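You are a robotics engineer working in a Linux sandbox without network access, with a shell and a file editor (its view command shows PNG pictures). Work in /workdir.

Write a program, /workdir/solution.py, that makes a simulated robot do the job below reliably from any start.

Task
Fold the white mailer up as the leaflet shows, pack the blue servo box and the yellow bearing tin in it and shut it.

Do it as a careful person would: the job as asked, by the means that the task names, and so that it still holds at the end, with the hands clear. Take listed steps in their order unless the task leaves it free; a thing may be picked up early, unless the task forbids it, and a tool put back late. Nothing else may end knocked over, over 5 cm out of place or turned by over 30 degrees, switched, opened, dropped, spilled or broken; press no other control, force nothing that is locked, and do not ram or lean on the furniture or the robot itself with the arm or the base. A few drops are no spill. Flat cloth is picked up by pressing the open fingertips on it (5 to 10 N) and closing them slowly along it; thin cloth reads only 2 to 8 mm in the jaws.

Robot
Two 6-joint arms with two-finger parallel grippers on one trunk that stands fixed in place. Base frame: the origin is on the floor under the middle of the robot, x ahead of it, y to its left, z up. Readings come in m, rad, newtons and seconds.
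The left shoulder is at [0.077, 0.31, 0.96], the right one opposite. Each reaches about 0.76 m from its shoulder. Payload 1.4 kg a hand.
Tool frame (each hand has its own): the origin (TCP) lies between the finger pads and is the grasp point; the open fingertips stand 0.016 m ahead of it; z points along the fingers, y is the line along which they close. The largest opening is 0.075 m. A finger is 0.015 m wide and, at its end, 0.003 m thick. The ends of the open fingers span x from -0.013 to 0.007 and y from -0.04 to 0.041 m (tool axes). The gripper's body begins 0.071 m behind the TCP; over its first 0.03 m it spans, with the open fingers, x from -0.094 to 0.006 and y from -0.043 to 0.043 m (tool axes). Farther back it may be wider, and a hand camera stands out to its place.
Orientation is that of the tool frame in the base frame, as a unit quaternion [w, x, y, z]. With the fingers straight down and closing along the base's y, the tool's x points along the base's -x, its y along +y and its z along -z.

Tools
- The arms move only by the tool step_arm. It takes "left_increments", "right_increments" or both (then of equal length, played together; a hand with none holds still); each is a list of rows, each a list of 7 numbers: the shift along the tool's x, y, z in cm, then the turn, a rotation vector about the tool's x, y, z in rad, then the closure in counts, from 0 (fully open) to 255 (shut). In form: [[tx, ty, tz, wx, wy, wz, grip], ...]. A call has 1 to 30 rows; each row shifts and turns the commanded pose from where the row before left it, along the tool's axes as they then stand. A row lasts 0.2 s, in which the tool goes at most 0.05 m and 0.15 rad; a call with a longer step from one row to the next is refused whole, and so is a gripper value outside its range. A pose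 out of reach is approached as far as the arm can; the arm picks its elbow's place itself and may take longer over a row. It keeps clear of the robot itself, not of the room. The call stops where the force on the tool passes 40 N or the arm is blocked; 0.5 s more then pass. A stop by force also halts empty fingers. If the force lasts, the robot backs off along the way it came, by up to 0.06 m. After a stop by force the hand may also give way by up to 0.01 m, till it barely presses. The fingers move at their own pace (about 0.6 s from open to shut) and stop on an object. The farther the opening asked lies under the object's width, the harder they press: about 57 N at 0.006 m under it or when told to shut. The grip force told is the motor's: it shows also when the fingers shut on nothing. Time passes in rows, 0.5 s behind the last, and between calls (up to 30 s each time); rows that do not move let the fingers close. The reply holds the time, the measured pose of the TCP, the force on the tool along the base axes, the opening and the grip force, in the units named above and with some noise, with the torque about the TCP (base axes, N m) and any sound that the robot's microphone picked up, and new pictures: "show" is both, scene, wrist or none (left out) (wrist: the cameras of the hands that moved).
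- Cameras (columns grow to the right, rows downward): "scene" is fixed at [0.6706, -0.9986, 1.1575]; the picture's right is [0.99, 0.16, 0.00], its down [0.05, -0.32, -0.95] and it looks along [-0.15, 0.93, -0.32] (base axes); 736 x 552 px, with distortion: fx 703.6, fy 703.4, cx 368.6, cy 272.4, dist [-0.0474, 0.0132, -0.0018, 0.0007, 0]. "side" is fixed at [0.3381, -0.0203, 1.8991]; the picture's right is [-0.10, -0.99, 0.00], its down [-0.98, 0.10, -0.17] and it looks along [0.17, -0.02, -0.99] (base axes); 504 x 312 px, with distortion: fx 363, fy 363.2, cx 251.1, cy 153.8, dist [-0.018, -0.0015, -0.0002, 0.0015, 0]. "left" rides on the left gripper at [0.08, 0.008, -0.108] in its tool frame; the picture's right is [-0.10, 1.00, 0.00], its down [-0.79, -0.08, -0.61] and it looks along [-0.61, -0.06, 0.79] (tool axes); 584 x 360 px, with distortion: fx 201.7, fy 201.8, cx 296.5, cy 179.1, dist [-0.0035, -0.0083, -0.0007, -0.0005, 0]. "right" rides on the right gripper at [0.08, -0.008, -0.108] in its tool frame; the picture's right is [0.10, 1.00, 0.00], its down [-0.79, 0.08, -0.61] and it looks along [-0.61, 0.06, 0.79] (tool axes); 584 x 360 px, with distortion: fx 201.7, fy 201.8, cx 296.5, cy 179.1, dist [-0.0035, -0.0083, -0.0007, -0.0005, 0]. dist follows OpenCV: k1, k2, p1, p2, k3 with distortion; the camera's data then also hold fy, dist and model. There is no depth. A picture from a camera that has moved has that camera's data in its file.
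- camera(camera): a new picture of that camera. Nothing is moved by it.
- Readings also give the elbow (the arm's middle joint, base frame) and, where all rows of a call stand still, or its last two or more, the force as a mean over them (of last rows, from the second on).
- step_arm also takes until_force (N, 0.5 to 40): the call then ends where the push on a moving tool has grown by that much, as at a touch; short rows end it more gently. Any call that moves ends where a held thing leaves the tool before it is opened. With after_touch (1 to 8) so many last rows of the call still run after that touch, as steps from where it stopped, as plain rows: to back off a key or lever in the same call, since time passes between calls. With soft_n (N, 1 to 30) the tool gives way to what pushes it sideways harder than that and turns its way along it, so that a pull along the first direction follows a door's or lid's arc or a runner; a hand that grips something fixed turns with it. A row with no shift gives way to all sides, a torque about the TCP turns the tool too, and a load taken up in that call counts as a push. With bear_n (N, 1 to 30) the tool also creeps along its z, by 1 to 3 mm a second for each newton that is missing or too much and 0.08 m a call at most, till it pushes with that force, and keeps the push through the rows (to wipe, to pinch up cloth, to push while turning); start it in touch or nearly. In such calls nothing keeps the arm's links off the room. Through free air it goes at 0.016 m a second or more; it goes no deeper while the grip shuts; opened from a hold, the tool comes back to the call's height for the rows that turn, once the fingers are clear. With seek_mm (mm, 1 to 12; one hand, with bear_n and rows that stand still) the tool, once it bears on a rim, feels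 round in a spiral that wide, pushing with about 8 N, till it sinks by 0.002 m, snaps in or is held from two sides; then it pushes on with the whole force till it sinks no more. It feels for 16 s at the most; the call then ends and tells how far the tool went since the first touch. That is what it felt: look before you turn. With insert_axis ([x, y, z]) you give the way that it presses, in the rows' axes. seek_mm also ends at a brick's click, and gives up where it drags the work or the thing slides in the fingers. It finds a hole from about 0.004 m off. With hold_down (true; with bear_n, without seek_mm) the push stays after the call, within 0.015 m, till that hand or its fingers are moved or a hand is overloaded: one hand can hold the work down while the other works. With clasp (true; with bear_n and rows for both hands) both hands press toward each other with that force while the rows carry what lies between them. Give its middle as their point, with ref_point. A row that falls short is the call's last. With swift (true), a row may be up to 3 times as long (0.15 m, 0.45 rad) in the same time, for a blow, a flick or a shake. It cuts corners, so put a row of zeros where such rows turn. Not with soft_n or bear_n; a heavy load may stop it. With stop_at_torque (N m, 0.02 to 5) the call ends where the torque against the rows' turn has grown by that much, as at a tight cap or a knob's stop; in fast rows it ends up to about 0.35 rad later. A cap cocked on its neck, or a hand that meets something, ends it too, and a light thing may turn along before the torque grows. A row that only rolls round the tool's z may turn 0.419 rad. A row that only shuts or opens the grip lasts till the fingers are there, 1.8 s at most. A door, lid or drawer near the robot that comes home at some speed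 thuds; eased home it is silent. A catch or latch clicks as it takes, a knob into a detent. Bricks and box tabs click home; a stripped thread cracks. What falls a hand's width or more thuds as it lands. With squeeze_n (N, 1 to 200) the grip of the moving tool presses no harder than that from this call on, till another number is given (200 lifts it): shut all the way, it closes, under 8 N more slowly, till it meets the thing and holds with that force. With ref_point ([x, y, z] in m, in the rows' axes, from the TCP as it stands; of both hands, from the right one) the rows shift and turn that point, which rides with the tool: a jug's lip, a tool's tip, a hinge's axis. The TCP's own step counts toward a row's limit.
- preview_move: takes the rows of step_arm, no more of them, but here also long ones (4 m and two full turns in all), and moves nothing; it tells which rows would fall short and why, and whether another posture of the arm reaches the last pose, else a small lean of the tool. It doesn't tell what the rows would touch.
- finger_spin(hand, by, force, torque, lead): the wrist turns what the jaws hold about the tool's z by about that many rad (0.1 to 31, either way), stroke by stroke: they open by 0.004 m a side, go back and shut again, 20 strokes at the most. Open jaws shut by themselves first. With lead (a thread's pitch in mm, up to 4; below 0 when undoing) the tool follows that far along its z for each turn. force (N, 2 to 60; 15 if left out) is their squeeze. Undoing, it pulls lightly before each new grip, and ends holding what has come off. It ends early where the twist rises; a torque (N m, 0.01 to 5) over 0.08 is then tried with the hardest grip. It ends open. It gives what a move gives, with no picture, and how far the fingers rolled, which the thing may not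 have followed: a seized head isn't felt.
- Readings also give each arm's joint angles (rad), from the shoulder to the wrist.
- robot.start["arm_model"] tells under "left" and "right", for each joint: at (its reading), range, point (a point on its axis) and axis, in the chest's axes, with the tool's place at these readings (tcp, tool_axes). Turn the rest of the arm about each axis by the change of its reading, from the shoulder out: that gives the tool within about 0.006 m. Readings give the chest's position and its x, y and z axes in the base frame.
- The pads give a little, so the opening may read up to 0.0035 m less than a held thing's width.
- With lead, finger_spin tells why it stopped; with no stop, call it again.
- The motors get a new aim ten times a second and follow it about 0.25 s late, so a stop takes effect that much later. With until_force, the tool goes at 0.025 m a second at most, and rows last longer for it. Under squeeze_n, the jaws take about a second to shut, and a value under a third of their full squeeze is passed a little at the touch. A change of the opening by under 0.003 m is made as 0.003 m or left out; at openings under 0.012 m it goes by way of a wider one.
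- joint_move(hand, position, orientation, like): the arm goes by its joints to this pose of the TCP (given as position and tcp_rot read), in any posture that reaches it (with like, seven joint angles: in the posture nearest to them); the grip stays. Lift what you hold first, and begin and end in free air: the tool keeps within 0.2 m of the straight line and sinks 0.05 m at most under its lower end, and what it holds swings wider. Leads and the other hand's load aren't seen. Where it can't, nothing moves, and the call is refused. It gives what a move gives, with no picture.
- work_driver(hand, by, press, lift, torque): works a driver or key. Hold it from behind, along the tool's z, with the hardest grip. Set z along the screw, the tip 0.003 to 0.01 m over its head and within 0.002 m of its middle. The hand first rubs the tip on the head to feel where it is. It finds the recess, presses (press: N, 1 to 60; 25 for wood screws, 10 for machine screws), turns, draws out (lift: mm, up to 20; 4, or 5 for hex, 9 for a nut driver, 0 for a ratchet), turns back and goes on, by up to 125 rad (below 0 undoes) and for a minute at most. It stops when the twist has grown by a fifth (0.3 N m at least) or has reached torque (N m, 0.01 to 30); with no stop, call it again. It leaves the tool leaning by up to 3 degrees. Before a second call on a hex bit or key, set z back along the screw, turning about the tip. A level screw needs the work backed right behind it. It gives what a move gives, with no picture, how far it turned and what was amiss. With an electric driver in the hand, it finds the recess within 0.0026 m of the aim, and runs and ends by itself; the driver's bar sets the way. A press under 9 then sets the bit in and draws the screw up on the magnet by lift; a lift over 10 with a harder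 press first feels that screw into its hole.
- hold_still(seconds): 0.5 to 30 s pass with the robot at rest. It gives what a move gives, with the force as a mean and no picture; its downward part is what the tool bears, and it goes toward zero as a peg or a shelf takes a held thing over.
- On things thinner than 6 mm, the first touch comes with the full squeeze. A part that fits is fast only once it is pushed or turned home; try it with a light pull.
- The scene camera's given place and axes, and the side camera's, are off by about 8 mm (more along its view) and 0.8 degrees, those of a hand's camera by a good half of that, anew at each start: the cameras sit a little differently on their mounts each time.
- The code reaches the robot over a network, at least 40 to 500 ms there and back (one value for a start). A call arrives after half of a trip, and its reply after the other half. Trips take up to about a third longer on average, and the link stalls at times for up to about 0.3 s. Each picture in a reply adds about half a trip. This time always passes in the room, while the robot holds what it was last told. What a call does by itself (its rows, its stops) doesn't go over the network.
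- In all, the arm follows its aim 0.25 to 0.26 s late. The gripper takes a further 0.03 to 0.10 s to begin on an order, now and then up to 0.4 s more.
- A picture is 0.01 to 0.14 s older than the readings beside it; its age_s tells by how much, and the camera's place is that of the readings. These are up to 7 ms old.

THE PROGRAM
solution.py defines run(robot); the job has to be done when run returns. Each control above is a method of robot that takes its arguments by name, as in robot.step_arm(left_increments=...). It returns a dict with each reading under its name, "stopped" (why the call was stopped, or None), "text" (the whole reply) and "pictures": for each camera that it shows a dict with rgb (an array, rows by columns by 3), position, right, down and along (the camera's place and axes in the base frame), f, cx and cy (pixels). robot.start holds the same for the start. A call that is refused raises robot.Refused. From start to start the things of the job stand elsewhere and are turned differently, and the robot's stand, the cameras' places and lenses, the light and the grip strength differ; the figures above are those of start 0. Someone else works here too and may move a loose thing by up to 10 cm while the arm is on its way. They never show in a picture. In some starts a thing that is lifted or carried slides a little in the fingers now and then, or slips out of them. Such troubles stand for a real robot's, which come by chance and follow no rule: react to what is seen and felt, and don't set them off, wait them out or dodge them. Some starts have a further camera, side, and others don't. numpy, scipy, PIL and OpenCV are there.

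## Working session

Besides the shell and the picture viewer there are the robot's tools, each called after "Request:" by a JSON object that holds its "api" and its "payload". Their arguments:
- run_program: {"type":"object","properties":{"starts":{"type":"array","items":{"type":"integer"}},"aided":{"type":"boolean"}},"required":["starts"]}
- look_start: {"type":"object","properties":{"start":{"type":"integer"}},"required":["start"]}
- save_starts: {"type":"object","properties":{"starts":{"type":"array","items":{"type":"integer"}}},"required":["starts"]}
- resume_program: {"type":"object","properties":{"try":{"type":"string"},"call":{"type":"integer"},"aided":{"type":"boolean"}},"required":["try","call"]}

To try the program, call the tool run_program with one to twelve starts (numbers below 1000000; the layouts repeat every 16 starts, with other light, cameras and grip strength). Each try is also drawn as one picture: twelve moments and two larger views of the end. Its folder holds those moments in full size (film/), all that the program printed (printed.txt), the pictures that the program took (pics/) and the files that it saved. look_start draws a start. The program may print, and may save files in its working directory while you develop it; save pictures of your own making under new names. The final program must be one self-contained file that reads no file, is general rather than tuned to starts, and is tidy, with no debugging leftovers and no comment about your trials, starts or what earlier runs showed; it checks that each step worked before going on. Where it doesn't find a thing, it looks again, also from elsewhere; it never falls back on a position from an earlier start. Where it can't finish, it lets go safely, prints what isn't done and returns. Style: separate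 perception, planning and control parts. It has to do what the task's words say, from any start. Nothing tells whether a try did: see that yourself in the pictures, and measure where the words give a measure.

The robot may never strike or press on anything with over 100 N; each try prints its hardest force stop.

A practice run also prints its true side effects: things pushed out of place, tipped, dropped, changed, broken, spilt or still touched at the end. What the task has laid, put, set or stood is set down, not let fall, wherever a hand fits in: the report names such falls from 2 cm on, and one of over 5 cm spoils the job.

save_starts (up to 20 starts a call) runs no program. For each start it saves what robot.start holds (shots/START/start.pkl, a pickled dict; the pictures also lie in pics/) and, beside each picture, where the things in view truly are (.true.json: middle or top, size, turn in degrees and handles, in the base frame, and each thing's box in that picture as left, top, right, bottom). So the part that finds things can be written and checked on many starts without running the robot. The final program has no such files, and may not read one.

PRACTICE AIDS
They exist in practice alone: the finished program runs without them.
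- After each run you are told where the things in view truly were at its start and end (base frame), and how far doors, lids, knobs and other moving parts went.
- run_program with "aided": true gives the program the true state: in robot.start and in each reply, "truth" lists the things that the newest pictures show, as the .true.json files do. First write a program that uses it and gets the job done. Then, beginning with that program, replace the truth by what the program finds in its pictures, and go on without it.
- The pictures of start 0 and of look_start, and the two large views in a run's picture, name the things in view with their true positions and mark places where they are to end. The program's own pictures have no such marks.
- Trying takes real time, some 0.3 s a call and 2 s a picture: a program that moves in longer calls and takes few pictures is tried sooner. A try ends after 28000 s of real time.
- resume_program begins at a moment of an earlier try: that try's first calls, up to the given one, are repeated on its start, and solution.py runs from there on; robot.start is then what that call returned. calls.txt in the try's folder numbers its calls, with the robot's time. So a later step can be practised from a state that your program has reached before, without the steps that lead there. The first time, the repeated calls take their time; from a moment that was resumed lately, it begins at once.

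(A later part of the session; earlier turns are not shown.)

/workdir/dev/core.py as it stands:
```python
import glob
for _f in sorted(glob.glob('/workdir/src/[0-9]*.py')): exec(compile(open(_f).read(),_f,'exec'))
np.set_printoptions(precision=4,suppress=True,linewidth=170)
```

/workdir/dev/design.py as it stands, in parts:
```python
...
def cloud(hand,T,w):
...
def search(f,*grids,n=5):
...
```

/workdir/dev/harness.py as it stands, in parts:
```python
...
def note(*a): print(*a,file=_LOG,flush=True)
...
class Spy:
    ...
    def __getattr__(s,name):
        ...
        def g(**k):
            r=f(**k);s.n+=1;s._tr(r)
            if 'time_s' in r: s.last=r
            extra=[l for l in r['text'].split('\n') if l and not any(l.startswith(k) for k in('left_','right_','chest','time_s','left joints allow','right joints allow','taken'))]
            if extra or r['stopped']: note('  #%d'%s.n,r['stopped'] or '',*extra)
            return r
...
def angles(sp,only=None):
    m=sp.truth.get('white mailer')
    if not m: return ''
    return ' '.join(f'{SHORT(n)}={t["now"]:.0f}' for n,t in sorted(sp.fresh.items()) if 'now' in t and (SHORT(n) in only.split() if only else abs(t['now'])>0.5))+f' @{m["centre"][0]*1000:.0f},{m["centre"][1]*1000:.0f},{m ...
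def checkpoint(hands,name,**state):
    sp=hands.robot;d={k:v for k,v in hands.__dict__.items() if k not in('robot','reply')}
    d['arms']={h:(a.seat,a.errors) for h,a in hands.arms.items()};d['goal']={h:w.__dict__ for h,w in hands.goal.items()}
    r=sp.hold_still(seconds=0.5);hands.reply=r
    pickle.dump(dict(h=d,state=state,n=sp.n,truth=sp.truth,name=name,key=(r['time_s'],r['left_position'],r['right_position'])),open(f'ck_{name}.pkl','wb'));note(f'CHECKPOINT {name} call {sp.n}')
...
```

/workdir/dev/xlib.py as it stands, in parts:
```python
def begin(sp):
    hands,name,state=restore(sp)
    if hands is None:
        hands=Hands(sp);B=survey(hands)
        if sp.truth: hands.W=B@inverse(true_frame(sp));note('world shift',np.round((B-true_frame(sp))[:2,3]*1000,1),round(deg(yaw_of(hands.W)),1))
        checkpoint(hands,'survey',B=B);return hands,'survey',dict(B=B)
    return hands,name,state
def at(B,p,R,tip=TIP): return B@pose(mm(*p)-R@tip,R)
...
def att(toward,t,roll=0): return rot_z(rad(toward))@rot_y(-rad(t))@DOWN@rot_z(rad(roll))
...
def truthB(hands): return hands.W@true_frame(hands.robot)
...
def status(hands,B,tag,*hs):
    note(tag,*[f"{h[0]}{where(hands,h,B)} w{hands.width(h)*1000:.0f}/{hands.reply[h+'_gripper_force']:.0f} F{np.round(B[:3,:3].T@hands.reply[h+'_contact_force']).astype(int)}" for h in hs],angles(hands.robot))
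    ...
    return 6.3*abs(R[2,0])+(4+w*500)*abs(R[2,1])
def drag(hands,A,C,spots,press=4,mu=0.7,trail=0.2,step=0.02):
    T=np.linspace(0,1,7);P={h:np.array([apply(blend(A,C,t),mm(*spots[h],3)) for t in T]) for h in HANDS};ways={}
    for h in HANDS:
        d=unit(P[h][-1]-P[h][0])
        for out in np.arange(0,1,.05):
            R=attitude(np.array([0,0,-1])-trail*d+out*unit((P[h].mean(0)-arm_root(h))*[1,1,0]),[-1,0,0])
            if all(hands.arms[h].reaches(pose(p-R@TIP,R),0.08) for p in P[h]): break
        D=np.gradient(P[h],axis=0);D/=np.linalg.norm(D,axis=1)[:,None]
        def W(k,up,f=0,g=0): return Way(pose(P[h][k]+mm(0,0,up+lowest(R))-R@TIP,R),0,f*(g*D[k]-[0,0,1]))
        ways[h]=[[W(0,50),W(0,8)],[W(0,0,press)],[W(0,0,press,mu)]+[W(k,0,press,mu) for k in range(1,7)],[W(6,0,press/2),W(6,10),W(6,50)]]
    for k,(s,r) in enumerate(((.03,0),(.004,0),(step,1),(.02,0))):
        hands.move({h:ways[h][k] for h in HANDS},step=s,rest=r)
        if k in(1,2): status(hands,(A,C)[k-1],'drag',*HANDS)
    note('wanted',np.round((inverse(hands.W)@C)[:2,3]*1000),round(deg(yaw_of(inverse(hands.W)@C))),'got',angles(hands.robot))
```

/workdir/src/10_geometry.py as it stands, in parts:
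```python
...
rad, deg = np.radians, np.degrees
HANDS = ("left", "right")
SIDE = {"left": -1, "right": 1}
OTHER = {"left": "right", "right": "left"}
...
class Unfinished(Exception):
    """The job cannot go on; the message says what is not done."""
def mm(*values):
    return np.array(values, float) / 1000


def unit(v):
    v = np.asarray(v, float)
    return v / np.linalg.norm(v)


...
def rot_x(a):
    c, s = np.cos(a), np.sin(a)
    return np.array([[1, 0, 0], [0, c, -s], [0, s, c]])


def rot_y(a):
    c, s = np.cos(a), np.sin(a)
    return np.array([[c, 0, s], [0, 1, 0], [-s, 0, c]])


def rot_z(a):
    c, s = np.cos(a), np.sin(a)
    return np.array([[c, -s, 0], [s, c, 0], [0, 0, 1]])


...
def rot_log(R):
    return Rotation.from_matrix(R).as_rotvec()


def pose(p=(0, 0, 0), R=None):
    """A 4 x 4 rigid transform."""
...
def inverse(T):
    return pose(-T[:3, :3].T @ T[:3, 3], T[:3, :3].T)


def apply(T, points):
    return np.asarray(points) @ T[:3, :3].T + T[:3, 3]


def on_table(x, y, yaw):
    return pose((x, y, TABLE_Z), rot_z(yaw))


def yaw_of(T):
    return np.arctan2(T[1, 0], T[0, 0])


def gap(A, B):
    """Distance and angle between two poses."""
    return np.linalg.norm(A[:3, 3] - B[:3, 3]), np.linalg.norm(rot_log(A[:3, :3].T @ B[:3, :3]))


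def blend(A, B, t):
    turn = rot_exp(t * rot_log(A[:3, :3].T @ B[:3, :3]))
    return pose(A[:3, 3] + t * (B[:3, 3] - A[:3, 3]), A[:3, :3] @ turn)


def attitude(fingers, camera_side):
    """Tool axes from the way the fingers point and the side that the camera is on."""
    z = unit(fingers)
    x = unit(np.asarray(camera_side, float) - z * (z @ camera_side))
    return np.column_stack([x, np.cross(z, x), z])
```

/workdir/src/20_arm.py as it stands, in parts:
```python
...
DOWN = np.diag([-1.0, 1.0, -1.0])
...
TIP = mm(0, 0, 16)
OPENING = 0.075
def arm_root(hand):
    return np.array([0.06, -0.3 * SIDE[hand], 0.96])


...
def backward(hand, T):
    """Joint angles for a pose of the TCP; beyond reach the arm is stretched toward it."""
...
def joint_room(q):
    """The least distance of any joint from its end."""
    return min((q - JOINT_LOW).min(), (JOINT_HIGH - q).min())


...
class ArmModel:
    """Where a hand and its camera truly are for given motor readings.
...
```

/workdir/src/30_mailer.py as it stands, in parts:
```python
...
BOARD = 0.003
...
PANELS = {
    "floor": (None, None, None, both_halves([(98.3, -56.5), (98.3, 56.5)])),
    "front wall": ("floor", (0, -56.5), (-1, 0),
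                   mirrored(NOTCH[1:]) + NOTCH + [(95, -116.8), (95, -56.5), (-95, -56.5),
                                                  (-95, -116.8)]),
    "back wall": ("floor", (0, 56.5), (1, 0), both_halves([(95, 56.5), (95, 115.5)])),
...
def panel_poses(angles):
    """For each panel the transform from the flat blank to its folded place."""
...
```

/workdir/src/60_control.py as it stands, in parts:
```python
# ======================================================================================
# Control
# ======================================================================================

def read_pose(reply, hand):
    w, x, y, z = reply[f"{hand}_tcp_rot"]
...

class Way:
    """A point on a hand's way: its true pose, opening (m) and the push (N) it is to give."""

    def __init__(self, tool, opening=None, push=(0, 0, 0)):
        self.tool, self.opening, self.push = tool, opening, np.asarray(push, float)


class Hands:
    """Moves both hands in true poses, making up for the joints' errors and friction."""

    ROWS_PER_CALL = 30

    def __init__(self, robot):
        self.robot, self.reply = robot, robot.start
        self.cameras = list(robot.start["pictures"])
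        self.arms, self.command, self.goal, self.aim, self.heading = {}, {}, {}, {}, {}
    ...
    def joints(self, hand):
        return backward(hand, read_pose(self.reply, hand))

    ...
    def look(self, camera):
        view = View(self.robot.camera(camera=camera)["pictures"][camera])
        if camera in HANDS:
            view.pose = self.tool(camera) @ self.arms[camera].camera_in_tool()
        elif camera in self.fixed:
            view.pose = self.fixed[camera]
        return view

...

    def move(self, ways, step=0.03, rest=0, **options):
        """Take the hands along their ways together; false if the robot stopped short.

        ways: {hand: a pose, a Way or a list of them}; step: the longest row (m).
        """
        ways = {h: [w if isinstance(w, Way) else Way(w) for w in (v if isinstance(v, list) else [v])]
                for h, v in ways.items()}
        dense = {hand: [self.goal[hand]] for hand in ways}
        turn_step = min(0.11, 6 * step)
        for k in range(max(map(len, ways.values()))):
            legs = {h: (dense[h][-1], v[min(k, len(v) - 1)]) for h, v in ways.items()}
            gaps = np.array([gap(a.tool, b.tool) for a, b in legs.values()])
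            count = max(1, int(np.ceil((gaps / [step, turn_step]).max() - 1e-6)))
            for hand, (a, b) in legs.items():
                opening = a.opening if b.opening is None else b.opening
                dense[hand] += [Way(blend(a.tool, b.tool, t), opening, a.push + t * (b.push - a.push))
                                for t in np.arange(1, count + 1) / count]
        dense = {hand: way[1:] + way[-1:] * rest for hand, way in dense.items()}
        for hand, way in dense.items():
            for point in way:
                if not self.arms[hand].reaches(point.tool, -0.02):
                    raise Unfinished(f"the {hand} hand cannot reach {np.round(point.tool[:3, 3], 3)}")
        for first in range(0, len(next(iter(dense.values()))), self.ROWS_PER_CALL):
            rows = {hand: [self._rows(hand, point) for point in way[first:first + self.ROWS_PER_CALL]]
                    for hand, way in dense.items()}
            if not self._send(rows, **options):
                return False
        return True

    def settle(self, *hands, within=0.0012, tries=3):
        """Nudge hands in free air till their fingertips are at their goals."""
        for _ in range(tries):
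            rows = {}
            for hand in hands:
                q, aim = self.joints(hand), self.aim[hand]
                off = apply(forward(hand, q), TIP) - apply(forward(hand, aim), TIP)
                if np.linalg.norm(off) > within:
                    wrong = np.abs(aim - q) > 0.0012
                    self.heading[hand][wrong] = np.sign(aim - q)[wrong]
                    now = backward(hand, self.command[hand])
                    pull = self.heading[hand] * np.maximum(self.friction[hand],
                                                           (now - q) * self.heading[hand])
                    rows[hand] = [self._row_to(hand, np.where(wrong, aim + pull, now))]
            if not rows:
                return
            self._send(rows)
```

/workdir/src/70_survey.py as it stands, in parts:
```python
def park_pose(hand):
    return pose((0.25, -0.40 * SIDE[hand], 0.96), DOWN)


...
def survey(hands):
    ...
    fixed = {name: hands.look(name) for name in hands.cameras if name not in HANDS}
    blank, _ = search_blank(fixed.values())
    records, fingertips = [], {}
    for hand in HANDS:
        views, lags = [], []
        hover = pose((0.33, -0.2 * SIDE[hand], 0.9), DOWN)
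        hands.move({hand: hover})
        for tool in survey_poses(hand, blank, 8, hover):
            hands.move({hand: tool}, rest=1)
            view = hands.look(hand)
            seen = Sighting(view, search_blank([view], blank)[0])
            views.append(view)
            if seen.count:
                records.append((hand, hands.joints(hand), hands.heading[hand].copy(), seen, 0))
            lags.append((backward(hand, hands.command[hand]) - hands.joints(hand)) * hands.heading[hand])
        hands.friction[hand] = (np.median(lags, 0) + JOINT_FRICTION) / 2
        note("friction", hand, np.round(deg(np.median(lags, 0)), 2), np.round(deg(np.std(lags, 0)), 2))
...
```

```bash
cd /workdir; for r in 017 018; do echo == $r; head -c 2500 runs/${r}_start2/log.txt; sed -n '/^def now/,$p' runs/${r}_start2/solution.py | head -40; done
```

```text
== 017
resumed /workdir/runs/016_start2/ck_side3.pkl 0.0005
in 296.9 [66.8  1.6 26.7] [ 5.  -5.2  3.9] 139.7 17.4 6.4  @411,51,-78
held 298.4 [66.8  1.6 26.7] [ 5.  -5.2  3.9] 139.9 17.4 6.4  @411,51,-78
free 301.4 [131.    0.4  37.7] [-0.8 -4.6  1.1] 83.1 17.4 6.4  @411,51,-78
in 304.0 [65.9  1.7 27.8] [3.3 1.2 4.2] 140.0 17.4 6.4  @411,51,-78
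held 314.6 [65.9  1.7 27.8] [3.3 1.2 4.2] 140.2 17.4 6.4  @411,51,-78
free 317.5 [131.3   0.   38.2] [-0.8 -3.6  1.1] 83.2 17.4 6.4  @411,51,-78
in 320.1 [66.4  0.1 27.4] [ 5.4 -5.9  5.1] 139.9 17.4 6.4  @411,51,-78
held 350.7 [66.4  0.1 27.4] [ 5.4 -5.9  5.1] 140.2 17.4 6.4  @411,52,-78
free 353.7 [131.5  -1.6  38.9] [-0.8 -3.7  0.8] 83.2 17.4 6.4  @411,52,-78
in 356.2 [67.5  0.8 26.2] [ 5.  -5.2  5.4] 140.0 17.4 6.4  @411,52,-78
held 447.9 [67.5  0.8 26.2] [ 5.  -5.2  5.4] 140.2 17.3 6.3  @412,52,-78
free 450.9 [131.2  -2.7  40.1] [-1.8 -3.2  1.3] 83.2 17.3 6.3  @412,52,-78
waited 481.4 [131.2  -2.7  40.1] [-1.8 -3.2  1.3] 83.2 17.3 6.3  @412,52,-78
opening 486.3 [111.4  -2.3 103.2] [-0.1 -0.6  0. ] 65.4 15.7 5.6  @412,52,-78
opening 487.3 [141.3  -1.   88.6] [ 0.2 -1.9  0.4] 51.1 14.1 5.0  @412,52,-78
free 489.2 [ 59.8  -2.1 103.3] [ 1.6 -4.1  0.2] 65.4 14.1 5.0  @412,52,-78
opening 491.2 [169.1  -0.7  65.9] [-0.6  1.8  1.5] 34.0 12.0 4.0  @412,52,-78
free 493.6 [ 59.3   0.1 103.6] [ 1.4 -5.2 -1.1] 59.0 12.7 4.0  @412,52,-78
calls 135 real 236
== 018
resumed /workdir/runs/008_start2/ck_survey.pkl 0.0004
cam right right hand would fall short: row 19, 20, 21, 22, 23, 24, 25, 26, 27, 28, 29 (row 19: the arm would meet the robot's body; short by 0.009 m and 0.0 rad; no clear posture reaches the last pose from here)
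cam right lean20 right hand would fall short: row 19, 20, 21, 22, 23, 24, 25, 26, 27, 28, 29 (row 19: the arm would meet the robot's body; short by 0.009 m and 0.0 rad; no clear posture reaches the last pose from here)
cam robot right hand would fall short: row 25, 26, 27, 28, 29 (row 25: the arm would meet the robot's body; short by 0.012 m and 0.0 rad; no clear posture reaches the last pose from here)
fwd45 right hand would fall short: row 10, 11, 12, 13, 14, 15, 16, 17, 18, 19, 20, 21, 22, 23, 24, 25, 26, 27, 28, 29 (row 10: the arm would meet the robot's body; short by 0.006 m and 0.0 rad; no clear posture reaches the last pose fro
fwd80 right hand would fall short: row 22, 23, 24, 25, 26, 27, 28, 29 (row 22: the arm would meet the robot's body; short by 0.009 m and 0.0 rad; no clear posture reaches the last pose from here)
  #67  left hand out of reach, approached as far as the arm can: row 11 (row 11: the arm would meet the robot's body; short by 0.001 m and 0.07 rad)
  #68  left hand out of reach, approached as far as the arm can: row 1 (row 1: the arm would meet the robot's body; short by 0.014 m and 0.105 rad)
  #69  left hand out of reach, approached as far as the arm can: row 1 (row 1: the arm would meet the robot's body; short by 0.009 m and 0.035 rad)
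  #70  left hand out of reach, approached as far as the arm can: row 1 (row 1: the arm would meet the robot's body; short by 0.009 m and 0.035 rad)
  #71  left hand out of reach, approached as far as the arm can: row 1 (row 1: the arm would meet the robot's body; short by 0.011 m and 0.035 rad)
  #72  left hand out of reach, approached as far as the arm can: row 1 (row 1: the arm would meet the robot's body; short by 0.009 m and 0.035 rad) right hand out of reach, approached as far as the arm can: row 1 (row 1: the arm would meet the robot's body; short by 0.004 m and 0.017 rad)
  #73  left hand out of reach, approached as far as the arm can: row 1 (row 1: the arm would meet the robot's body; short by 0.014 m and 0.052 rad) right hand out of reach, approached as far as the arm can: row 1 (row 1: the arm would meet the robot's body; short by 0.01 m and 0.035 rad)
  #74  left hand out of reach, approached as far as the arm can: row 1 (ro
```

```bash
cd /workdir; cat > dev/x.py <<'EOF'
import re
def main(sp):
    hands,name,S=begin(sp);rng=np.random.default_rng(1);out=[]
    def rows(h,Ts):
        c=hands.command[h];r=[]
        for T in Ts:
            s=inverse(c)@T;r.append([*map(float,100*s[:3,3]),*map(float,rot_log(s[:3,:3])),255]);c=T
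        return r
    n=0
    while n<140:
        h=HANDS[n%2];R=att(rng.uniform(-180,180),rng.uniform(0,60),0);R=R@rot_z(rng.uniform(-np.pi,np.pi))
        p=np.array([.40,rng.uniform(-.12,.25)*-SIDE[h],.74+rng.uniform(0,.1)])
        Ts=[pose(p-R@TIP-[.009*k,0,0],R) for k in range(28)]
        if min(joint_room(backward(h,T)) for T in Ts[:22])<0.05: continue
        mid=pose(p+[0,0,.05],DOWN)
        t=sp.r.preview_move(**{h+'_increments':rows(h,[mid]+Ts)})['text'];n+=1
        m=re.search(r'\(row (\d+): ([^;]*)',t);out.append((h,Ts,int(m[1])-2 if m else None,m[2] if m else t))
    pickle.dump(out,open('/workdir/dev/guard.pkl','wb'))
    import collections;note(collections.Counter(o[3] for o in out))
EOF
dev/mk dev/x.py
```

```text
(no output)
```

Request:
{"api": "resume_program", "payload": {"try": "008_start2", "call": 40}}

```text
start 2: the program ran to its end; ended at 106 s after 140 calls; force stops 0; side effects: none; picture: runs/025_start2/film.png
truly, at the start (base frame, m): white mailer middle [0.41, 0.05, 0.741], turned -77.0 degrees; blue servo box middle [0.467, 0.336, 0.75], turned -33.0 degrees; white mailer inside top [0.414, 0.051, 0.743], turned -77.0 degrees; yellow bearing tin middle [0.488, -0.346, 0.748], turned 44.0 degrees; white mailer right front ear middle [0.354, -0.086, 0.741], turned to -0.0 degrees (shut 90.0, open 0.0); white mailer right outer wall middle [0.438, -0.075, 0.741], turned to -0.0 degrees (shut 90.0, open 0.0); white mailer right wall top middle [0.445, -0.107, 0.741], turned to 0.0 degrees (shut 90.0, open 0.0); white mailer right inner wall middle [0.453, -0.138, 0.741], turned to 0.0 degrees (shut 90.0, open 0.0); white mailer front wall middle [0.326, 0.031, 0.741], turned to 0.0 degrees (shut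 90.0, open 0.0); white mailer right back ear middle [0.519, -0.048, 0.741], turned to 0.0 degrees (shut 90.0, open 0.0); white mailer back wall middle [0.494, 0.069, 0.741], turned to -0.0 degrees (shut 90.0, open 0.0); white mailer left front ear middle [0.301, 0.148, 0.741], turned to -0.0 degrees (shut 90.0, open 0.0); white mailer left outer wall middle [0.381, 0.175, 0.741], turned to -0.0 degrees (shut 90.0, open 0.0); white mailer right lid wing middle [0.601, -0.018, 0.741], turned to 0.0 degrees (shut 90.0, open 0.0); white mailer left inner wall middle [0.367, 0.238, 0.741], turned to 0.0 degrees (shut 90.0, open 0.0); white mailer left wall top middle [0.374, 0.207, 0.741], turned to 0.0 degrees (shut 90.0, open 0.0)
truly, at the end (base frame, m): white mailer middle [0.41, 0.05, 0.741], turned -77.0 degrees; blue servo box middle [0.467, 0.336, 0.75], turned -33.0 degrees; white mailer inside top [0.414, 0.051, 0.743], turned -77.0 degrees; yellow bearing tin middle [0.488, -0.346, 0.748], turned 44.0 degrees; white mailer left inner wall middle [0.367, 0.238, 0.741], turned to 0.0 degrees (shut 90.0, open 0.0); white mailer left wall top middle [0.374, 0.207, 0.741], turned to 0.0 degrees (shut 90.0, open 0.0); white mailer left front ear middle [0.301, 0.148, 0.741], turned to -0.0 degrees (shut 90.0, open 0.0); white mailer left outer wall middle [0.381, 0.175, 0.741], turned to -0.0 degrees (shut 90.0, open 0.0); white mailer left back ear middle [0.466, 0.186, 0.741], turned to 0.0 degrees (shut 90.0, open 0.0); white mailer right inner wall middle [0.453, -0.138, 0.741], turned to 0.0 degrees (shut 90.0, open 0.0); white mailer right front ear middle [0.354, -0.086, 0.741], turned to -0.0 degrees (shut 90.0, open 0.0); white mailer right wall top middle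 [0.445, -0.107, 0.741], turned to 0.0 degrees (shut 90.0, open 0.0); white mailer left lid wing middle [0.553, 0.194, 0.741], turned to 0.0 degrees (shut 90.0, open 0.0); white mailer right outer wall middle [0.438, -0.075, 0.741], turned to -0.0 degrees (shut 90.0, open 0.0); white mailer front wall middle [0.326, 0.031, 0.741], turned to 0.0 degrees (shut 90.0, open 0.0)
truly, parts that move: white mailer right front ear turns from 90 (shut) to 0 (open) degrees: -0 at the start, -0 to -0 on the way, -0 at the end; white mailer right outer wall turns from 90 (shut) to 0 (open) degrees: -0 at the start, -0 to -0 on the way, -0 at the end; white mailer right wall top turns from 90 (shut) to 0 (open) degrees: 0 at the start, 0 to 0 on the way, 0 at the end; white mailer right inner wall turns from 90 (shut) to 0 (open) degrees: 0 at the start, 0 to 0 on the way, 0 at the end; white mailer front wall turns from 90 (shut) to 0 (open) degrees: 0 at the start, 0 to 0 on the way, 0 at the end; white mailer right back ear turns from 90 (shut) to 0 (open) degrees: 0 at the start, 0 to 0 on the way, 0 at the end; white mailer back wall turns from 90 (shut) to 0 (open) degrees: -0 at the start, -0 to -0 on the way, -0 at the end; white mailer left front ear turns from 90 (shut) to 0 (open) degrees: -0 at the start, -0 to -0 on the way, -0 at the end
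```

```bash
cd /workdir; dev/lg 600; cat > dev/d2.py <<'EOF'
from design import *
import pickle
G=[g for g in pickle.load(open('guard.pkl','rb')) if g[2] is not None and g[2]>0 and 'body' in g[3]]
print(len(G))
rows=[]
for h,Ts,k,_ in G:
    T=blend(Ts[k-1],Ts[k],.5);P,s,_=cloud(h,T,0)
    d=np.linalg.norm(np.c_[np.maximum(P[:,0]-0.16,0),np.maximum(np.maximum(P[:,2]-0.9,0.8-P[:,2]),0)],axis=1)-np.maximum(0,np.minimum(0.16-P[:,0],np.minimum(.9-P[:,2],P[:,2]-.8)))
    i=d.argmin();rows.append((d[i]*1000,h,np.round(P[i],3),np.round(apply(inverse(T),P[i])*1000),s[i]))
for r in sorted(rows,key=lambda r:r[0])[::4]: print(round(r[0]),*r[1:])
EOF
cd dev; python3 d2.py
```

```text
resumed /workdir/runs/008_start2/ck_survey.pkl 0.0004
Counter({"the arm would meet the robot's body": 129, 'joint 4 at its end (1 is at the shoulder)': 11})
calls 40 real 51
129
-50 left [0.09  0.105 0.85 ] [105. -12. -96.] 112.0
-48 right [ 0.11  -0.069  0.852] [ 72. -20. -96.] 112.0
-40 left [0.068 0.109 0.86 ] [105. -20. -96.] 112.0
-35 right [0.068 0.032 0.865] [105.  20. -96.] 112.0
-30 right [ 0.087 -0.011  0.87 ] [105. -20. -96.] 112.0
-25 right [ 0.115 -0.17   0.875] [ 72. -20. -96.] 112.0
-21 right [ 0.139 -0.192  0.866] [ 105.   20. -129.] 145.0
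-19 left [0.141 0.192 0.879] [ 105.  -20. -129.] 145.0
-16 left [0.138 0.043 0.884] [ 72.  20. -96.] 112.0
-15 right [ 0.145 -0.08   0.883] [ -42.   30. -138.] 154.0
-14 left [0.143 0.075 0.886] [-86.  24. -47.] 63.0
-11 left [0.149 0.01  0.848] [ 105.  -20. -129.] 145.0
-8 left [0.152 0.118 0.892] [ 72.  -4. -96.] 112.0
-7 left [ 0.153 -0.118  0.849] [ 105.   20. -129.] 145.0
-6 right [ 0.154 -0.049  0.849] [ 105.   20. -129.] 145.0
-5 left [0.155 0.016 0.89 ] [ -71.  -13. -138.] 154.0
-4 left [0.156 0.045 0.889] [ 105.   20. -121.] 137.0
-1 right [ 0.158 -0.165  0.899] [-65.  48. -54.] 70.0
0 right [ 0.16  -0.275  0.9  ] [  8.  48. -54.] 70.0
1 right [ 0.161 -0.252  0.896] [ 80. -20. -96.] 112.0
2 left [0.162 0.067 0.852] [-94. -48. -84.] 100.0
2 right [0.162 0.016 0.893] [-94.  48. -84.] 100.0
4 left [0.164 0.041 0.833] [-94. -48. -84.] 100.0
5 right [ 0.158 -0.015  0.795] [  72.   20. -129.] 145.0
6 left [0.166 0.091 0.901] [  8. -48. -54.] 70.0
7 right [ 0.167 -0.108  0.894] [  8.  48. -84.] 100.0
9 right [ 0.169 -0.028  0.82 ] [-94.  48. -54.] 70.0
12 left [0.172 0.072 0.805] [  8. -48. -84.] 100.0
13 right [0.173 0.114 0.879] [-94.  48. -84.] 100.0
14 right [ 0.174 -0.099  0.886] [-94.  48. -84.] 100.0
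16 left [0.176 0.119 0.853] [-94. -48. -54.] 70.0
18 right [ 0.178 -0.199  0.903] [  8.  48. -54.] 70.0
22 left [0.182 0.227 0.825] [  8. -48. -54.] 70.0
```

```bash
cd /workdir; python3 - <<'EOF'
import re
s=open('src/60_control.py').read()
s=s.replace('''    """A point on a hand's way: its true pose, opening (m) and the push (N) it is to give."""

    def __init__(self, tool, opening=None, push=(0, 0, 0)):
        self.tool, self.opening, self.push = tool, opening, np.asarray(push, float)
''','''    """A point on a hand's way: its true pose, opening (m) and the push (N) it is to give.

    The step is the longest row (m) on the leg that leads there; rest is rows spent there.
    """

    def __init__(self, tool, opening=None, push=(0, 0, 0), step=0.03, rest=0):
        self.tool, self.opening, self.push = tool, opening, np.asarray(push, float)
        self.step, self.rest = step, rest
''')
a=s.index('    def move(self');b=s.index('        for hand, way in dense.items():\n            for point')
s=s[:a]+'''    def move(self, ways, **options):
        """Take the hands along their ways together; false if the robot stopped short.

        ways: {hand: a pose, a Way or a list of them}.
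        """
        ways = {h: [w if isinstance(w, Way) else Way(w) for w in (v if isinstance(v, list) else [v])]
                for h, v in ways.items()}
        dense = {hand: [self.goal[hand]] for hand in ways}
        for k in range(max(map(len, ways.values()))):
            legs = {h: (dense[h][-1], v[k] if k < len(v) else dense[h][-1]) for h, v in ways.items()}
            count = max(self._row_count(hand, *leg) for hand, leg in legs.items())
            parts = [*(np.arange(1, count + 1) / count)] + [1] * max(b.rest for _, b in legs.values())
            for hand, (a, b) in legs.items():
                opening = a.opening if b.opening is None else b.opening
                dense[hand] += [Way(blend(a.tool, b.tool, t), opening, a.push + t * (b.push - a.push))
                                for t in parts]
        dense = {hand: way[1:] for hand, way in dense.items()}
'''+s[b:]
a=s.index('    def settle(')
s=s[:a]+'''    @staticmethod
    def _row_count(hand, a, b):
        shift, turn = gap(a.tool, b.tool)
        rows = max(shift / b.step, turn / min(0.11, 6 * b.step), np.linalg.norm(b.push - a.push) / 6)
        return max(1, int(np.ceil(rows - 1e-6)))


'''
s=s.replace('''    @staticmethod
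    def _row_count(hand, a, b):''','''    @staticmethod
    def _row_count(a, b):''').replace('self._row_count(hand, *leg) for hand, leg in legs.items()','self._row_count(*leg) for leg in legs.values()')
open('src/60_control.py','w').write(s)
s=open('src/70_survey.py').read()
s=s.replace('hands.move({hand: tool}, rest=1)','hands.move({hand: Way(tool, rest=1)})')
open('src/70_survey.py','w').write(s)
s=open('dev/xlib.py').read()
s=s[:s.index('def drag(')]+'''
def cage(hands,A,C,nooks,press=2.0,mu=0.8,step=0.012,squeeze=1.0):
    T=np.linspace(0,1,7);P={h:np.array([apply(blend(A,C,t),mm(*nooks[h],0)) for t in T]) for h in HANDS};ways={}
    for h in HANDS:
        s=SIDE[h];R=attitude([0,0,-1],[-.5,-s,0]);I=P[OTHER[h]]-P[h];I/=np.linalg.norm(I,axis=1)[:,None]
        D=np.gradient(P[h],axis=0);D/=np.linalg.norm(D,axis=1)[:,None];dn=np.array([0,0,-press])
        out=A[:3,:3]@np.r_[np.sign(nooks[h]),0]*.009
        def W(p,f=(0,0,0),**k): return Way(pose(p-R@TIP,R),0,f,**k)
        ways[h]=[[W(P[h][0]+out+[0,0,.06]),W(P[h][0]+out+[0,0,.025]),W(P[h][0]+out,dn,step=.008,rest=1)],
                 [W(P[h][0],dn+I[0]*(squeeze+mu*press),step=.006,rest=1)],
                 [W(P[h][k],dn+I[k]*squeeze+D[k]*mu*press,step=step) for k in range(7)]+[W(P[h][6],dn+I[6]*squeeze,rest=1)],
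                 [W(P[h][6]-.006*I[6]+[0,0,.002],step=.004),W(P[h][6]-.01*I[6]+[0,0,.05],step=.02)]]
    for k in range(4):
        hands.move({h:ways[h][k] for h in HANDS})
        if k<3: status(hands,(A,A,C)[k],'cage',*HANDS)
    note('wanted',np.round((inverse(hands.W)@C)[:2,3]*1000),round(deg(yaw_of(inverse(hands.W)@C))),'got',angles(hands.robot))
'''
open('dev/xlib.py','w').write(s)
s=open('dev/harness.py').read()
s=s.replace("'right joints allow','taken'","'right joints allow','taken','stops so far'")
open('dev/harness.py','w').write(s)
EOF
cat > dev/x.py <<'EOF'
def main(sp):
    hands,name,S=begin(sp);B=S['B']
    cage(hands,B,on_table(.38,0,rad(-120)),{'left':(-154,-62),'right':(154,62)})
    cage(hands,truthB(hands),on_table(.41,-.03,rad(-65)),{'left':(-154,62),'right':(154,-62)},press=1.2)
    cage(hands,truthB(hands),on_table(.37,0,rad(-90)),{'left':(-154,62),'right':(154,-62)},press=3)
    checkpoint(hands,'P',B=truthB(hands))
    B=truthB(hands);h='left'
    T0=at(np.eye(4),(-109,178,1.5+2.5),rot_y(rad(-2.5))@att(90,24))
    def W(up=0,th=0,w=.07,f=0,**k):
        piv=mm(-76,0,3);Rr=rot_y(rad(th))
        return Way(pose(mm(0,0,up))@B@pose(piv-Rr@piv,Rr)@T0,w,(0,0,-f),**k)
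    hands.move({h:[W(60),W(25),W(0,step=.008),W(0,f=12,rest=1)]});status(hands,B,'down',h)
    hands.move({h:W(0,w=.045,f=12,rest=4)},squeeze_n=9);status(hands,B,'pinch',h)
    hands.look('left')
    hands.move({h:W(0,32,w=.045,f=12,step=.02)});status(hands,B,'up',h)
    hands.look('left')
    hands.move({h:[W(0,32,w=.075,f=5,rest=2),W(50,32,w=.075)]});status(hands,B,'free',h)
    checkpoint(hands,'wing',B=truthB(hands))
EOF
dev/mk dev/x.py
```

```text
(no output)
```

Request:
{"api": "resume_program", "payload": {"try": "008_start2", "call": 40, "aided": true}}

```text
start 2: the program ran to its end; ended at 109 s after 4 calls; force stops 0; side effects: none; picture: runs/026_start2/film.png
truly, at the start (base frame, m): white mailer middle [0.41, 0.05, 0.741], turned -77.0 degrees; blue servo box middle [0.467, 0.336, 0.75], turned -33.0 degrees; white mailer inside top [0.414, 0.051, 0.743], turned -77.0 degrees; yellow bearing tin middle [0.488, -0.346, 0.748], turned 44.0 degrees; white mailer right front ear middle [0.354, -0.086, 0.741], turned to -0.0 degrees (shut 90.0, open 0.0); white mailer right outer wall middle [0.438, -0.075, 0.741], turned to -0.0 degrees (shut 90.0, open 0.0); white mailer right wall top middle [0.445, -0.107, 0.741], turned to 0.0 degrees (shut 90.0, open 0.0); white mailer right inner wall middle [0.453, -0.138, 0.741], turned to 0.0 degrees (shut 90.0, open 0.0); white mailer front wall middle [0.326, 0.031, 0.741], turned to 0.0 degrees (shut 90.0, open 0.0); white mailer right back ear middle [0.519, -0.048, 0.741], turned to 0.0 degrees (shut 90.0, open 0.0); white mailer back wall middle [0.494, 0.069, 0.741], turned to -0.0 degrees (shut 90.0, open 0.0); white mailer left front ear middle [0.301, 0.148, 0.741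], turned to -0.0 degrees (shut 90.0, open 0.0); white mailer left outer wall middle [0.381, 0.175, 0.741], turned to -0.0 degrees (shut 90.0, open 0.0); white mailer right lid wing middle [0.601, -0.018, 0.741], turned to 0.0 degrees (shut 90.0, open 0.0); white mailer left inner wall middle [0.367, 0.238, 0.741], turned to 0.0 degrees (shut 90.0, open 0.0); white mailer left wall top middle [0.374, 0.207, 0.741], turned to 0.0 degrees (shut 90.0, open 0.0)
truly, at the end (base frame, m): white mailer middle [0.399, 0.008, 0.742], turned -118.0 degrees; blue servo box middle [0.467, 0.336, 0.75], turned -33.0 degrees; white mailer inside top [0.403, 0.006, 0.743], turned -118.0 degrees; yellow bearing tin middle [0.488, -0.346, 0.748], turned 44.0 degrees; white mailer left front ear middle [0.38, 0.154, 0.742], turned to 0.1 degrees (shut 90.0, open 0.0); white mailer right back ear middle [0.418, -0.137, 0.742], turned to 0.2 degrees (shut 90.0, open 0.0); white mailer right wall top middle [0.324, -0.134, 0.742], turned to 0.1 degrees (shut 90.0, open 0.0); white mailer right inner wall middle [0.309, -0.163, 0.742], turned to 0.0 degrees (shut 90.0, open 0.0); white mailer left wall top middle [0.474, 0.15, 0.742], turned to 0.1 degrees (shut 90.0, open 0.0); white mailer right outer wall middle [0.339, -0.105, 0.742], turned to 0.0 degrees (shut 90.0, open 0.0); white mailer left outer wall middle [0.459, 0.121, 0.742], turned to -0.0 degrees (shut 90.0, open 0.0); white mailer left inner wall middle [0.49, 0.179, 0.742], turned to 0.0 degrees (shut 90.0, open 0.0); white mailer right lid wing middle [0.5, -0.168, 0.742], turned to 0.1 degrees (shut 90.0, open 0.0); white mailer right front ear middle [0.268, -0.058, 0.742], turned to 0.0 degrees (shut 90.0, open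 0.0); white mailer front wall middle [0.323, 0.048, 0.742], turned to 0.0 degrees (shut 90.0, open 0.0); white mailer left back ear middle [0.53, 0.074, 0.742], turned to 0.0 degrees (shut 90.0, open 0.0)
truly, parts that move: white mailer right front ear turns from 90 (shut) to 0 (open) degrees: -0 at the start, -0 to -0 on the way, 0 at the end; white mailer right outer wall turns from 90 (shut) to 0 (open) degrees: -0 at the start, -0 to -0 on the way, 0 at the end; white mailer right wall top turns from 90 (shut) to 0 (open) degrees: 0 at the start, 0 to 0.1 on the way, 0.1 at the end; white mailer right inner wall turns from 90 (shut) to 0 (open) degrees: 0 at the start, 0 to 0 on the way, 0 at the end; white mailer front wall turns from 90 (shut) to 0 (open) degrees: 0 at the start, 0 to 0.1 on the way, 0 at the end; white mailer right back ear turns from 90 (shut) to 0 (open) degrees: 0 at the start, 0 to 0.2 on the way, 0.2 at the end; white mailer back wall turns from 90 (shut) to 0 (open) degrees: -0 at the start, -0 to -0 on the way, -0 at the end; white mailer left front ear turns from 90 (shut) to 0 (open) degrees: -0 at the start, -0 to 0.1 on the way, 0.1 at the end
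```

```bash
cd /workdir; dev/lg
```

```text
resumed /workdir/runs/008_start2/ck_survey.pkl 0.0004
cage l[-162.6 -73.5 1.3] w0/41 F[0 0 7] r[162.4 69.2 -0. ] w0/42 F[-2 6 6] @410,50,-77
cage l[-151. -63.5 1.8] w0/41 F[-3 -1 2] r[158.5 67. 0.5] w0/41 F[2 7 1] @414,46,-77
cage l[-154.4 -62.6 1.4] w0/41 F[-2 -3 3] r[145.2 69.3 1.2] w0/42 F[-2 3 1] @400,7,-117
wanted [392. 4.] -119 got @399,8,-118
Traceback (most recent call last):
 File "solution.py", line 758, in run
 try: main(sp)
 ~~~~^^^^
 File "solution.py", line 799, in main
 cage(hands,truthB(hands),on_table(.41,-.03,rad(-65)),{'left':(-154,62),'right':(154,-62)},press=1.2)
 ~~~~^^^^^^^^^^^^^^^^^^^^^^^^^^^^^^^^^^^^^^^^^^^^^^^^^^^^^^^^^^^^^^^^^^^^^^^^^^^^^^^^^^^^^^^^^^^^^^^^
 File "solution.py", line 793, in cage
 hands.move({h:ways[h][k] for h in HANDS})
 ~~~~~~~~~~^^^^^^^^^^^^^^^^^^^^^^^^^^^^^^^
 File "solution.py", line 631, in move
 raise Unfinished(f"the {hand} hand cannot reach {np.round(point.tool[:3, 3], 3)}")
<run_path>.Unfinished: the left hand cannot reach [0.528 0.111 0.816]

calls 44 real 19
```

```bash
cd /workdir; python3 - <<'EOF'
s=open('src/60_control.py').read()
a=s.index('class Way:');b=s.index('class Hands:')
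way=s[a:b];open('src/60_control.py','w').write(s[:a]+s[b:])
open('src/50_planning.py','w').write('''# ======================================================================================
# Planning
# ======================================================================================

'''+way+'''UP = np.array([0.0, 0.0, 1.0])
HAND_CORNERS = np.array([mm(x, y, z) for xs, ys, zs in (((105,), (-20, 20), (-96, -129)),
                                                        ((-94, 8), (-48, 48), (-54, -84)),
                                                        ((-74, -14), (-28, 28), (-120, -160, -200)))
                         for x in xs for y in ys for z in zs])
SHELF_X, SHELF_Z = 0.16, 0.905


def leaning(bearing, lean, roll=0):
    """Tool axes with the fingers leaning toward a bearing; unrolled, the camera trails (degrees)."""
    return rot_z(rad(bearing)) @ rot_y(-rad(lean)) @ DOWN @ rot_z(rad(roll))


def tip_at(point, R):
    """The tool's pose with the middle of the fingertips at a point."""
    return pose(point - R @ TIP, R)


def tip_drop(R, opening=0.0):
    """How far the fingertips' lowest corner lies under their middle."""
    return 0.0063 * abs(R[2, 0]) + (0.004 + opening / 2) * abs(R[2, 1])


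def ease(arm, tools):
    """How freely an arm takes these poses: from 1 on, clear of its joints' ends and the trunk."""
    worst = np.inf
    for tool in tools:
        tool = getattr(tool, "tool", tool)
        corners = apply(tool, HAND_CORNERS)
        body = np.maximum(corners[:, 0] - SHELF_X, corners[:, 2] - SHELF_Z).min()
        worst = min(worst, joint_room(arm.joints(tool)) / 0.08, body / 0.025)
        if worst < 0:
            break
    return worst


def first_free(arm, plans):
    """The first of these ways that the arm takes freely, else the freest; and its ease."""
    best = (None, -np.inf)
    for plan in plans:
        score = ease(arm, plan)
        if score > best[1]:
            best = (plan, score)
        if score >= 1:
            break
    return best


# Pairs of inner corners of the flat blank between which two fingertips cage it.
CAGES = [((-154, 63), (154, -63)), ((-154, -63), (154, 63)),
         ((-154, -63), (90, 227)), ((-90, 227), (154, -63))]


def cage_way(start, end, corner, opposite, R):
    """A fingertip goes down into a corner of the blank, takes it along and leaves it."""
    blanks = [blend(start, end, t) for t in np.linspace(0, 1, 7)]
    spots = np.array([apply(T, mm(*corner, 0)) for T in blanks]) + UP * tip_drop(R)
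    inward = np.array([T[:3, :3] @ unit([*np.subtract(opposite, corner), 0]) for T in blanks])
    onward = np.gradient(spots, axis=0)
    onward /= np.linalg.norm(onward, axis=1)[:, None] + 0.002
    beside = spots[0] + start[:3, :3] @ mm(*9 * np.sign(corner), 0)

    def at(spot, push=(0, 0, 0), **pace):
        return Way(tip_at(spot, R), 0, push, **pace)

    return [at(beside + 0.06 * UP), at(beside + 0.025 * UP), at(beside, -2 * UP, step=0.008, rest=1),
            at(spots[0], 2.6 * inward[0] - 2 * UP, step=0.006, rest=1),
            *[at(spots[k], inward[k] + 1.6 * onward[k] - 2 * UP, step=0.012) for k in range(7)],
            at(spots[-1], inward[-1] - 2 * UP, rest=1),
            at(spots[-1] - 0.006 * inward[-1] + 0.002 * UP, step=0.004),
            at(spots[-1] - 0.01 * inward[-1] + 0.06 * UP, step=0.02)]


def plan_slide(arms, blank, goal, table_edge):
    """Ways for both hands that slide the blank as far toward a goal as one stroke can."""
    turn = gap(blank, goal)[1]
    for part in np.array([1, 0.7, 0.5, 0.3, 0.15]) * min(1, rad(65) / (turn + 1e-9)):
        end, choices = blend(blank, goal, part), []
        for pair in CAGES + [pair[::-1] for pair in CAGES]:
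            spots = np.array([apply(blend(blank, end, t), [mm(*c, 0) for c in pair]) for t in (0, 0.5, 1)])
            if spots[..., 0].min() < table_edge + 0.02 or (spots[:, 0, 1] - spots[:, 1, 1]).min() < 0.12:
                continue
            ways, cost = {}, 0.2 * (abs(pair[0][1]) != abs(pair[1][1]))
            for hand, corner, opposite, spot in zip(HANDS, pair, pair[::-1], spots[1]):
                bearing = deg(np.arctan2(*(spot - arm_root(hand))[1::-1]))
                ways[hand], score = first_free(arms[hand], (
                    cage_way(blank, end, corner, opposite, leaning(bearing, lean, roll * SIDE[hand]))
                    for lean in (0, 7, 14, 20) for roll in (0, -45, -80)))
                cost += 1 + ways[hand][0].tool[2, 2] if score >= 1 else np.inf
            choices.append((cost, ways))
        if choices and min(cost for cost, _ in choices) < np.inf:
            return min(choices, key=lambda choice: choice[0])[1], end
    raise Unfinished("the blank lies where the hands cannot slide it")


''')
EOF
cat > dev/d3.py <<'EOF'
from core import *
import time
arms={h:ArmModel(h,np.eye(4)) for h in HANDS}
L=[(.485,-.023,-117,.35),(.379,-.068,-93,.24),(.41,.05,-77,.24),(.394,-.128,23,.25),(.366,-.091,-116,.25),(.458,-.053,-25,.245),(.469,-.124,-41,.255),(.298,.017,-63,.13),(.4,-.18,-121,.21),(.394,-.123,-55,.22),(.431,-.095,-58,.28),(.434,-.181,-91,.245),(.427,.054,-139,.26),(.317,-.038,-121,.19),(.395,-.116,-108,.25),(.341,-.129,-76,.19)]
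for k,(x,y,a,e) in enumerate(L):
    B=on_table(x,y,rad(a));G=on_table(np.clip(.37,e+.045,e+.18),0,rad(-90));o=[];t=time.time()
    try:
        while gap(B,G)[1]>.02 or gap(B,G)[0]>.005:
            w,B2=plan_slide(arms,B,G,e);o.append((round(deg(yaw_of(B2))),[(np.round(apply(inverse(B)@w[h][3].tool,TIP)[:2]*1000).astype(int).tolist(),round(deg(np.arccos(-w[h][0].tool[2,2])))) for h in HANDS]));B=B2
            if len(o)>6: break
    except Unfinished as ex: o.append(str(ex))
    print(k,round(time.time()-t,1),o)
EOF
cd dev; python3 d3.py
```

```text
0 0.1 [(-98, [([-154, -63], 0), ([154, 63], 0)]), (-97, [([-154, -63], 0), ([154, 63], 0)]), 'the blank lies where the hands cannot slide it']
1 0.1 [(-90, [([-154, 63], 0), ([154, -63], 0)])]
2 0.1 [(-90, [([-154, 63], 0), ([154, -63], 0)])]
3 0.0 ['the blank lies where the hands cannot slide it']
4 0.0 [(-90, [([-154, -63], 0), ([154, 63], 0)])]
5 0.0 [(-90, [([-154, 63], 0), ([154, -63], 7)])]
6 0.1 [(-90, [([-154, 63], 0), ([154, -63], 0)])]
7 0.0 [(-90, [([-154, 63], 0), ([154, -63], 0)])]
8 0.0 [(-90, [([-154, -63], 0), ([154, 63], 0)])]
9 0.0 [(-90, [([-154, 63], 0), ([154, -63], 0)])]
10 0.0 [(-90, [([-154, 63], 0), ([154, -63], 0)])]
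11 0.0 [(-90, [([-154, -63], 0), ([154, 63], 0)])]
12 0.1 [(-90, [([-154, -63], 0), ([154, 63], 0)])]
13 0.1 [(-90, [([-154, -63], 0), ([154, 63], 0)])]
14 0.1 [(-90, [([-154, -63], 0), ([154, 63], 0)])]
15 0.1 [(-90, [([-154, 63], 0), ([154, -63], 0)])]
```

```bash
cd /workdir; python3 - <<'EOF'
s=open('src/50_planning.py').read()
s=s[:s.index('# Pairs of inner corners')]+'''# Nooks in the flat blank's rim: a fingertip's place in them, the way out, how well they hold it.
NOOKS = [(mm(side * x, y, 0), unit([side * out_x, out_y, 0]), cone) for side in (1, -1)
         for x, y, out_x, out_y, cone in ((154, 63, 1, 1, 70), (154, -63, 1, -1, 70),
                                          (110, 121, 1, 0.3, 65), (90, 227, 1, 0.8, 60))]
NOOKS.append((mm(0, -116, 0), unit([0, -1, 0]), 38))
CAGES = [(a, b) for a in NOOKS for b in NOOKS if a is not b
         and unit(a[0] - b[0]) @ a[1] > np.cos(rad(a[2])) and unit(b[0] - a[0]) @ b[1] > np.cos(rad(b[2]))]


def cage_way(start, end, nook, opposite, R):
    """A fingertip goes down into a nook of the blank, takes it along and leaves it."""
    blanks = [blend(start, end, t) for t in np.linspace(0, 1, 7)]
    spots = np.array([apply(T, nook[0]) for T in blanks]) + UP * tip_drop(R)
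    inward = np.array([T[:3, :3] @ unit(opposite[0] - nook[0]) for T in blanks])
    onward = np.gradient(spots, axis=0)
    onward /= np.linalg.norm(onward, axis=1)[:, None] + 0.002
    beside = spots[0] + 0.015 * start[:3, :3] @ nook[1]
    leave = 0.007 * end[:3, :3] @ nook[1]

    def at(spot, push=(0, 0, 0), **pace):
        return Way(tip_at(spot, R), 0, push, **pace)

    return [at(beside + 0.06 * UP), at(beside + 0.025 * UP), at(beside, -2 * UP, step=0.008, rest=1),
            at(spots[0], 2.6 * inward[0] - 2 * UP, step=0.006, rest=1),
            *[at(spots[k], inward[k] + 1.6 * onward[k] - 2 * UP, step=0.012) for k in range(7)],
            at(spots[-1], inward[-1] - 2 * UP, rest=1),
            at(spots[-1] + leave + 0.002 * UP, step=0.004),
            at(spots[-1] + 2 * leave + 0.06 * UP, step=0.02)]


def plan_slide(arms, blank, goal, table_edge):
    """Ways for both hands that slide the blank as far toward a goal as one stroke can."""
    turn = gap(blank, goal)[1]
    for part in np.array([1, 0.7, 0.5, 0.3, 0.15]) * min(1, rad(65) / (turn + 1e-9)):
        end, choices = blend(blank, goal, part), []
        for cage in CAGES:
            spots = np.array([apply(blend(blank, end, t), [nook[0] for nook in cage]) for t in (0, 0.5, 1)])
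            if spots[..., 0].min() < table_edge + 0.022 or (spots[:, 0, 1] - spots[:, 1, 1]).min() < 0.14:
                continue
            ways, cost = {}, sum(70 - nook[2] for nook in cage) / 200 + 0.05 * unit(cage[0][1] + cage[1][1] + UP)[1]**2
            for hand, nook, opposite, spot in zip(HANDS, cage, cage[::-1], spots[1]):
                bearing = deg(np.arctan2(*(spot - arm_root(hand))[1::-1]))
                ways[hand], score = first_free(arms[hand], (
                    cage_way(blank, end, nook, opposite, leaning(bearing, lean, roll * SIDE[hand]))
                    for lean in (0, 7, 14, 20) for roll in (0, 45, -45, 80, -80)))
                cost += 1 + ways[hand][0].tool[2, 2] if score >= 1 else np.inf
            choices.append((cost, ways))
        if choices and min(cost for cost, _ in choices) < np.inf:
            return min(choices, key=lambda choice: choice[0])[1], end
    raise Unfinished("the blank lies where the hands cannot slide it")


'''
open('src/50_planning.py','w').write(s)
EOF
cd dev; python3 d3.py | cut -c1-330
```

```text
0 0.3 [(-90, [([-154, 63], 20), ([154, 63], 0)])]
1 0.4 [(-90, [([-154, 63], 0), ([154, -63], 0)])]
2 0.3 [(-90, [([-154, 63], 0), ([154, -63], 0)])]
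3 0.2 [(-42, [([90, 227], 20), ([0, -116], 0)]), (-90, [([-154, 63], 0), ([154, -63], 0)])]
4 0.2 [(-90, [([-154, -63], 0), ([154, 63], 0)])]
5 0.2 [(-90, [([-154, 63], 0), ([154, -63], 7)])]
6 0.2 [(-90, [([-154, 63], 0), ([154, -63], 0)])]
7 0.2 [(-90, [([-154, 63], 0), ([154, -63], 0)])]
8 0.2 [(-90, [([-154, -63], 0), ([154, 63], 0)])]
9 0.2 [(-90, [([-154, 63], 0), ([154, -63], 0)])]
10 0.2 [(-90, [([-154, 63], 0), ([154, -63], 0)])]
11 0.6 [(-90, [([-154, -63], 0), ([154, 63], 0)])]
12 0.2 [(-90, [([-154, -63], 0), ([154, 63], 0)])]
13 0.4 [(-90, [([-154, -63], 0), ([154, 63], 0)])]
14 0.7 [(-90, [([-154, -63], 0), ([154, 63], 0)])]
15 0.6 [(-90, [([-154, 63], 0), ([154, -63], 0)])]
```

```bash
cd /workdir; cat >> src/30_mailer.py <<'EOF'


def crease_frame(name, angles=None):
    """A frame on a crease, in its parent's under side: x along it, y out over the unfolded flap."""
    parent, point, direction, _ = PANELS[name]
    frame = pose(mm(*point, 0), rot_z(np.arctan2(direction[1], direction[0])))
    return panel_poses(angles or {})[parent] @ frame


EOF
cat >> src/50_planning.py <<'EOF'
def pinch_way(crease, along, width, tilt, flip, angle=32):
    """One finger holds the blank down behind a crease while the other takes the flap's edge up."""
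    opening = min(width + 0.017, OPENING)
    R = rot_x(rad(-2.5)) @ rot_y(rad(tilt)) @ rot_z(np.pi * flip) @ DOWN
    down = tip_at(np.array([along, width + 0.005 - opening / 2, BOARD / 2 + 0.0063 * abs(R[2, 0])]), R)
    pivot = np.array([0, width + 0.002 - opening, BOARD])

    def at(height, turn, jaws, press, **pace):
        turned = pose(pivot + UP * height) @ pose(R=rot_x(rad(turn))) @ pose(-pivot)
        return Way(crease @ turned @ down, jaws, -press * UP, **pace)

    shut = width - 0.008
    return [at(0.06, 0, opening, 0), at(0.025, 0, opening, 0), at(0, 0, opening, 1, step=0.008),
            at(0, 0, opening, 13, rest=1), at(0, 0, shut, 13, rest=4),
            at(0, angle / 2, shut, 13, step=0.02), at(0, angle, shut, 13, step=0.02),
            at(0, angle, OPENING, 4, rest=2), at(0.05, angle, OPENING, 0)]


EOF
cat > dev/x.py <<'EOF'
def main(sp):
    hands,name,S=begin(sp);B=S['B']
    w,_=plan_slide(hands.arms,B,on_table(.37,0,rad(-90)),.24);hands.move(w);note(angles(sp))
    checkpoint(hands,'P',B=truthB(hands))
    B=truthB(hands);h='left'
    hands.move({'right':park_pose('right')})
    w,e=first_free(hands.arms[h],(pinch_way(B@crease_frame('left lid wing'),.18,.0505,-t,0) for t in range(0,41,5)));note(e,deg(np.arccos(-w[0].tool[2,2])))
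    hands.move({h:w[:4]});status(hands,B,'down',h)
    hands.move({h:w[4]},squeeze_n=9);status(hands,B,'pinch',h)
    hands.move({h:w[5:7]});status(hands,B,'up',h)
    hands.look('left')
    hands.move({h:w[7:]});status(hands,B,'free',h)
    checkpoint(hands,'wing',B=truthB(hands))
EOF
dev/mk dev/x.py
```

```text
(no output)
```

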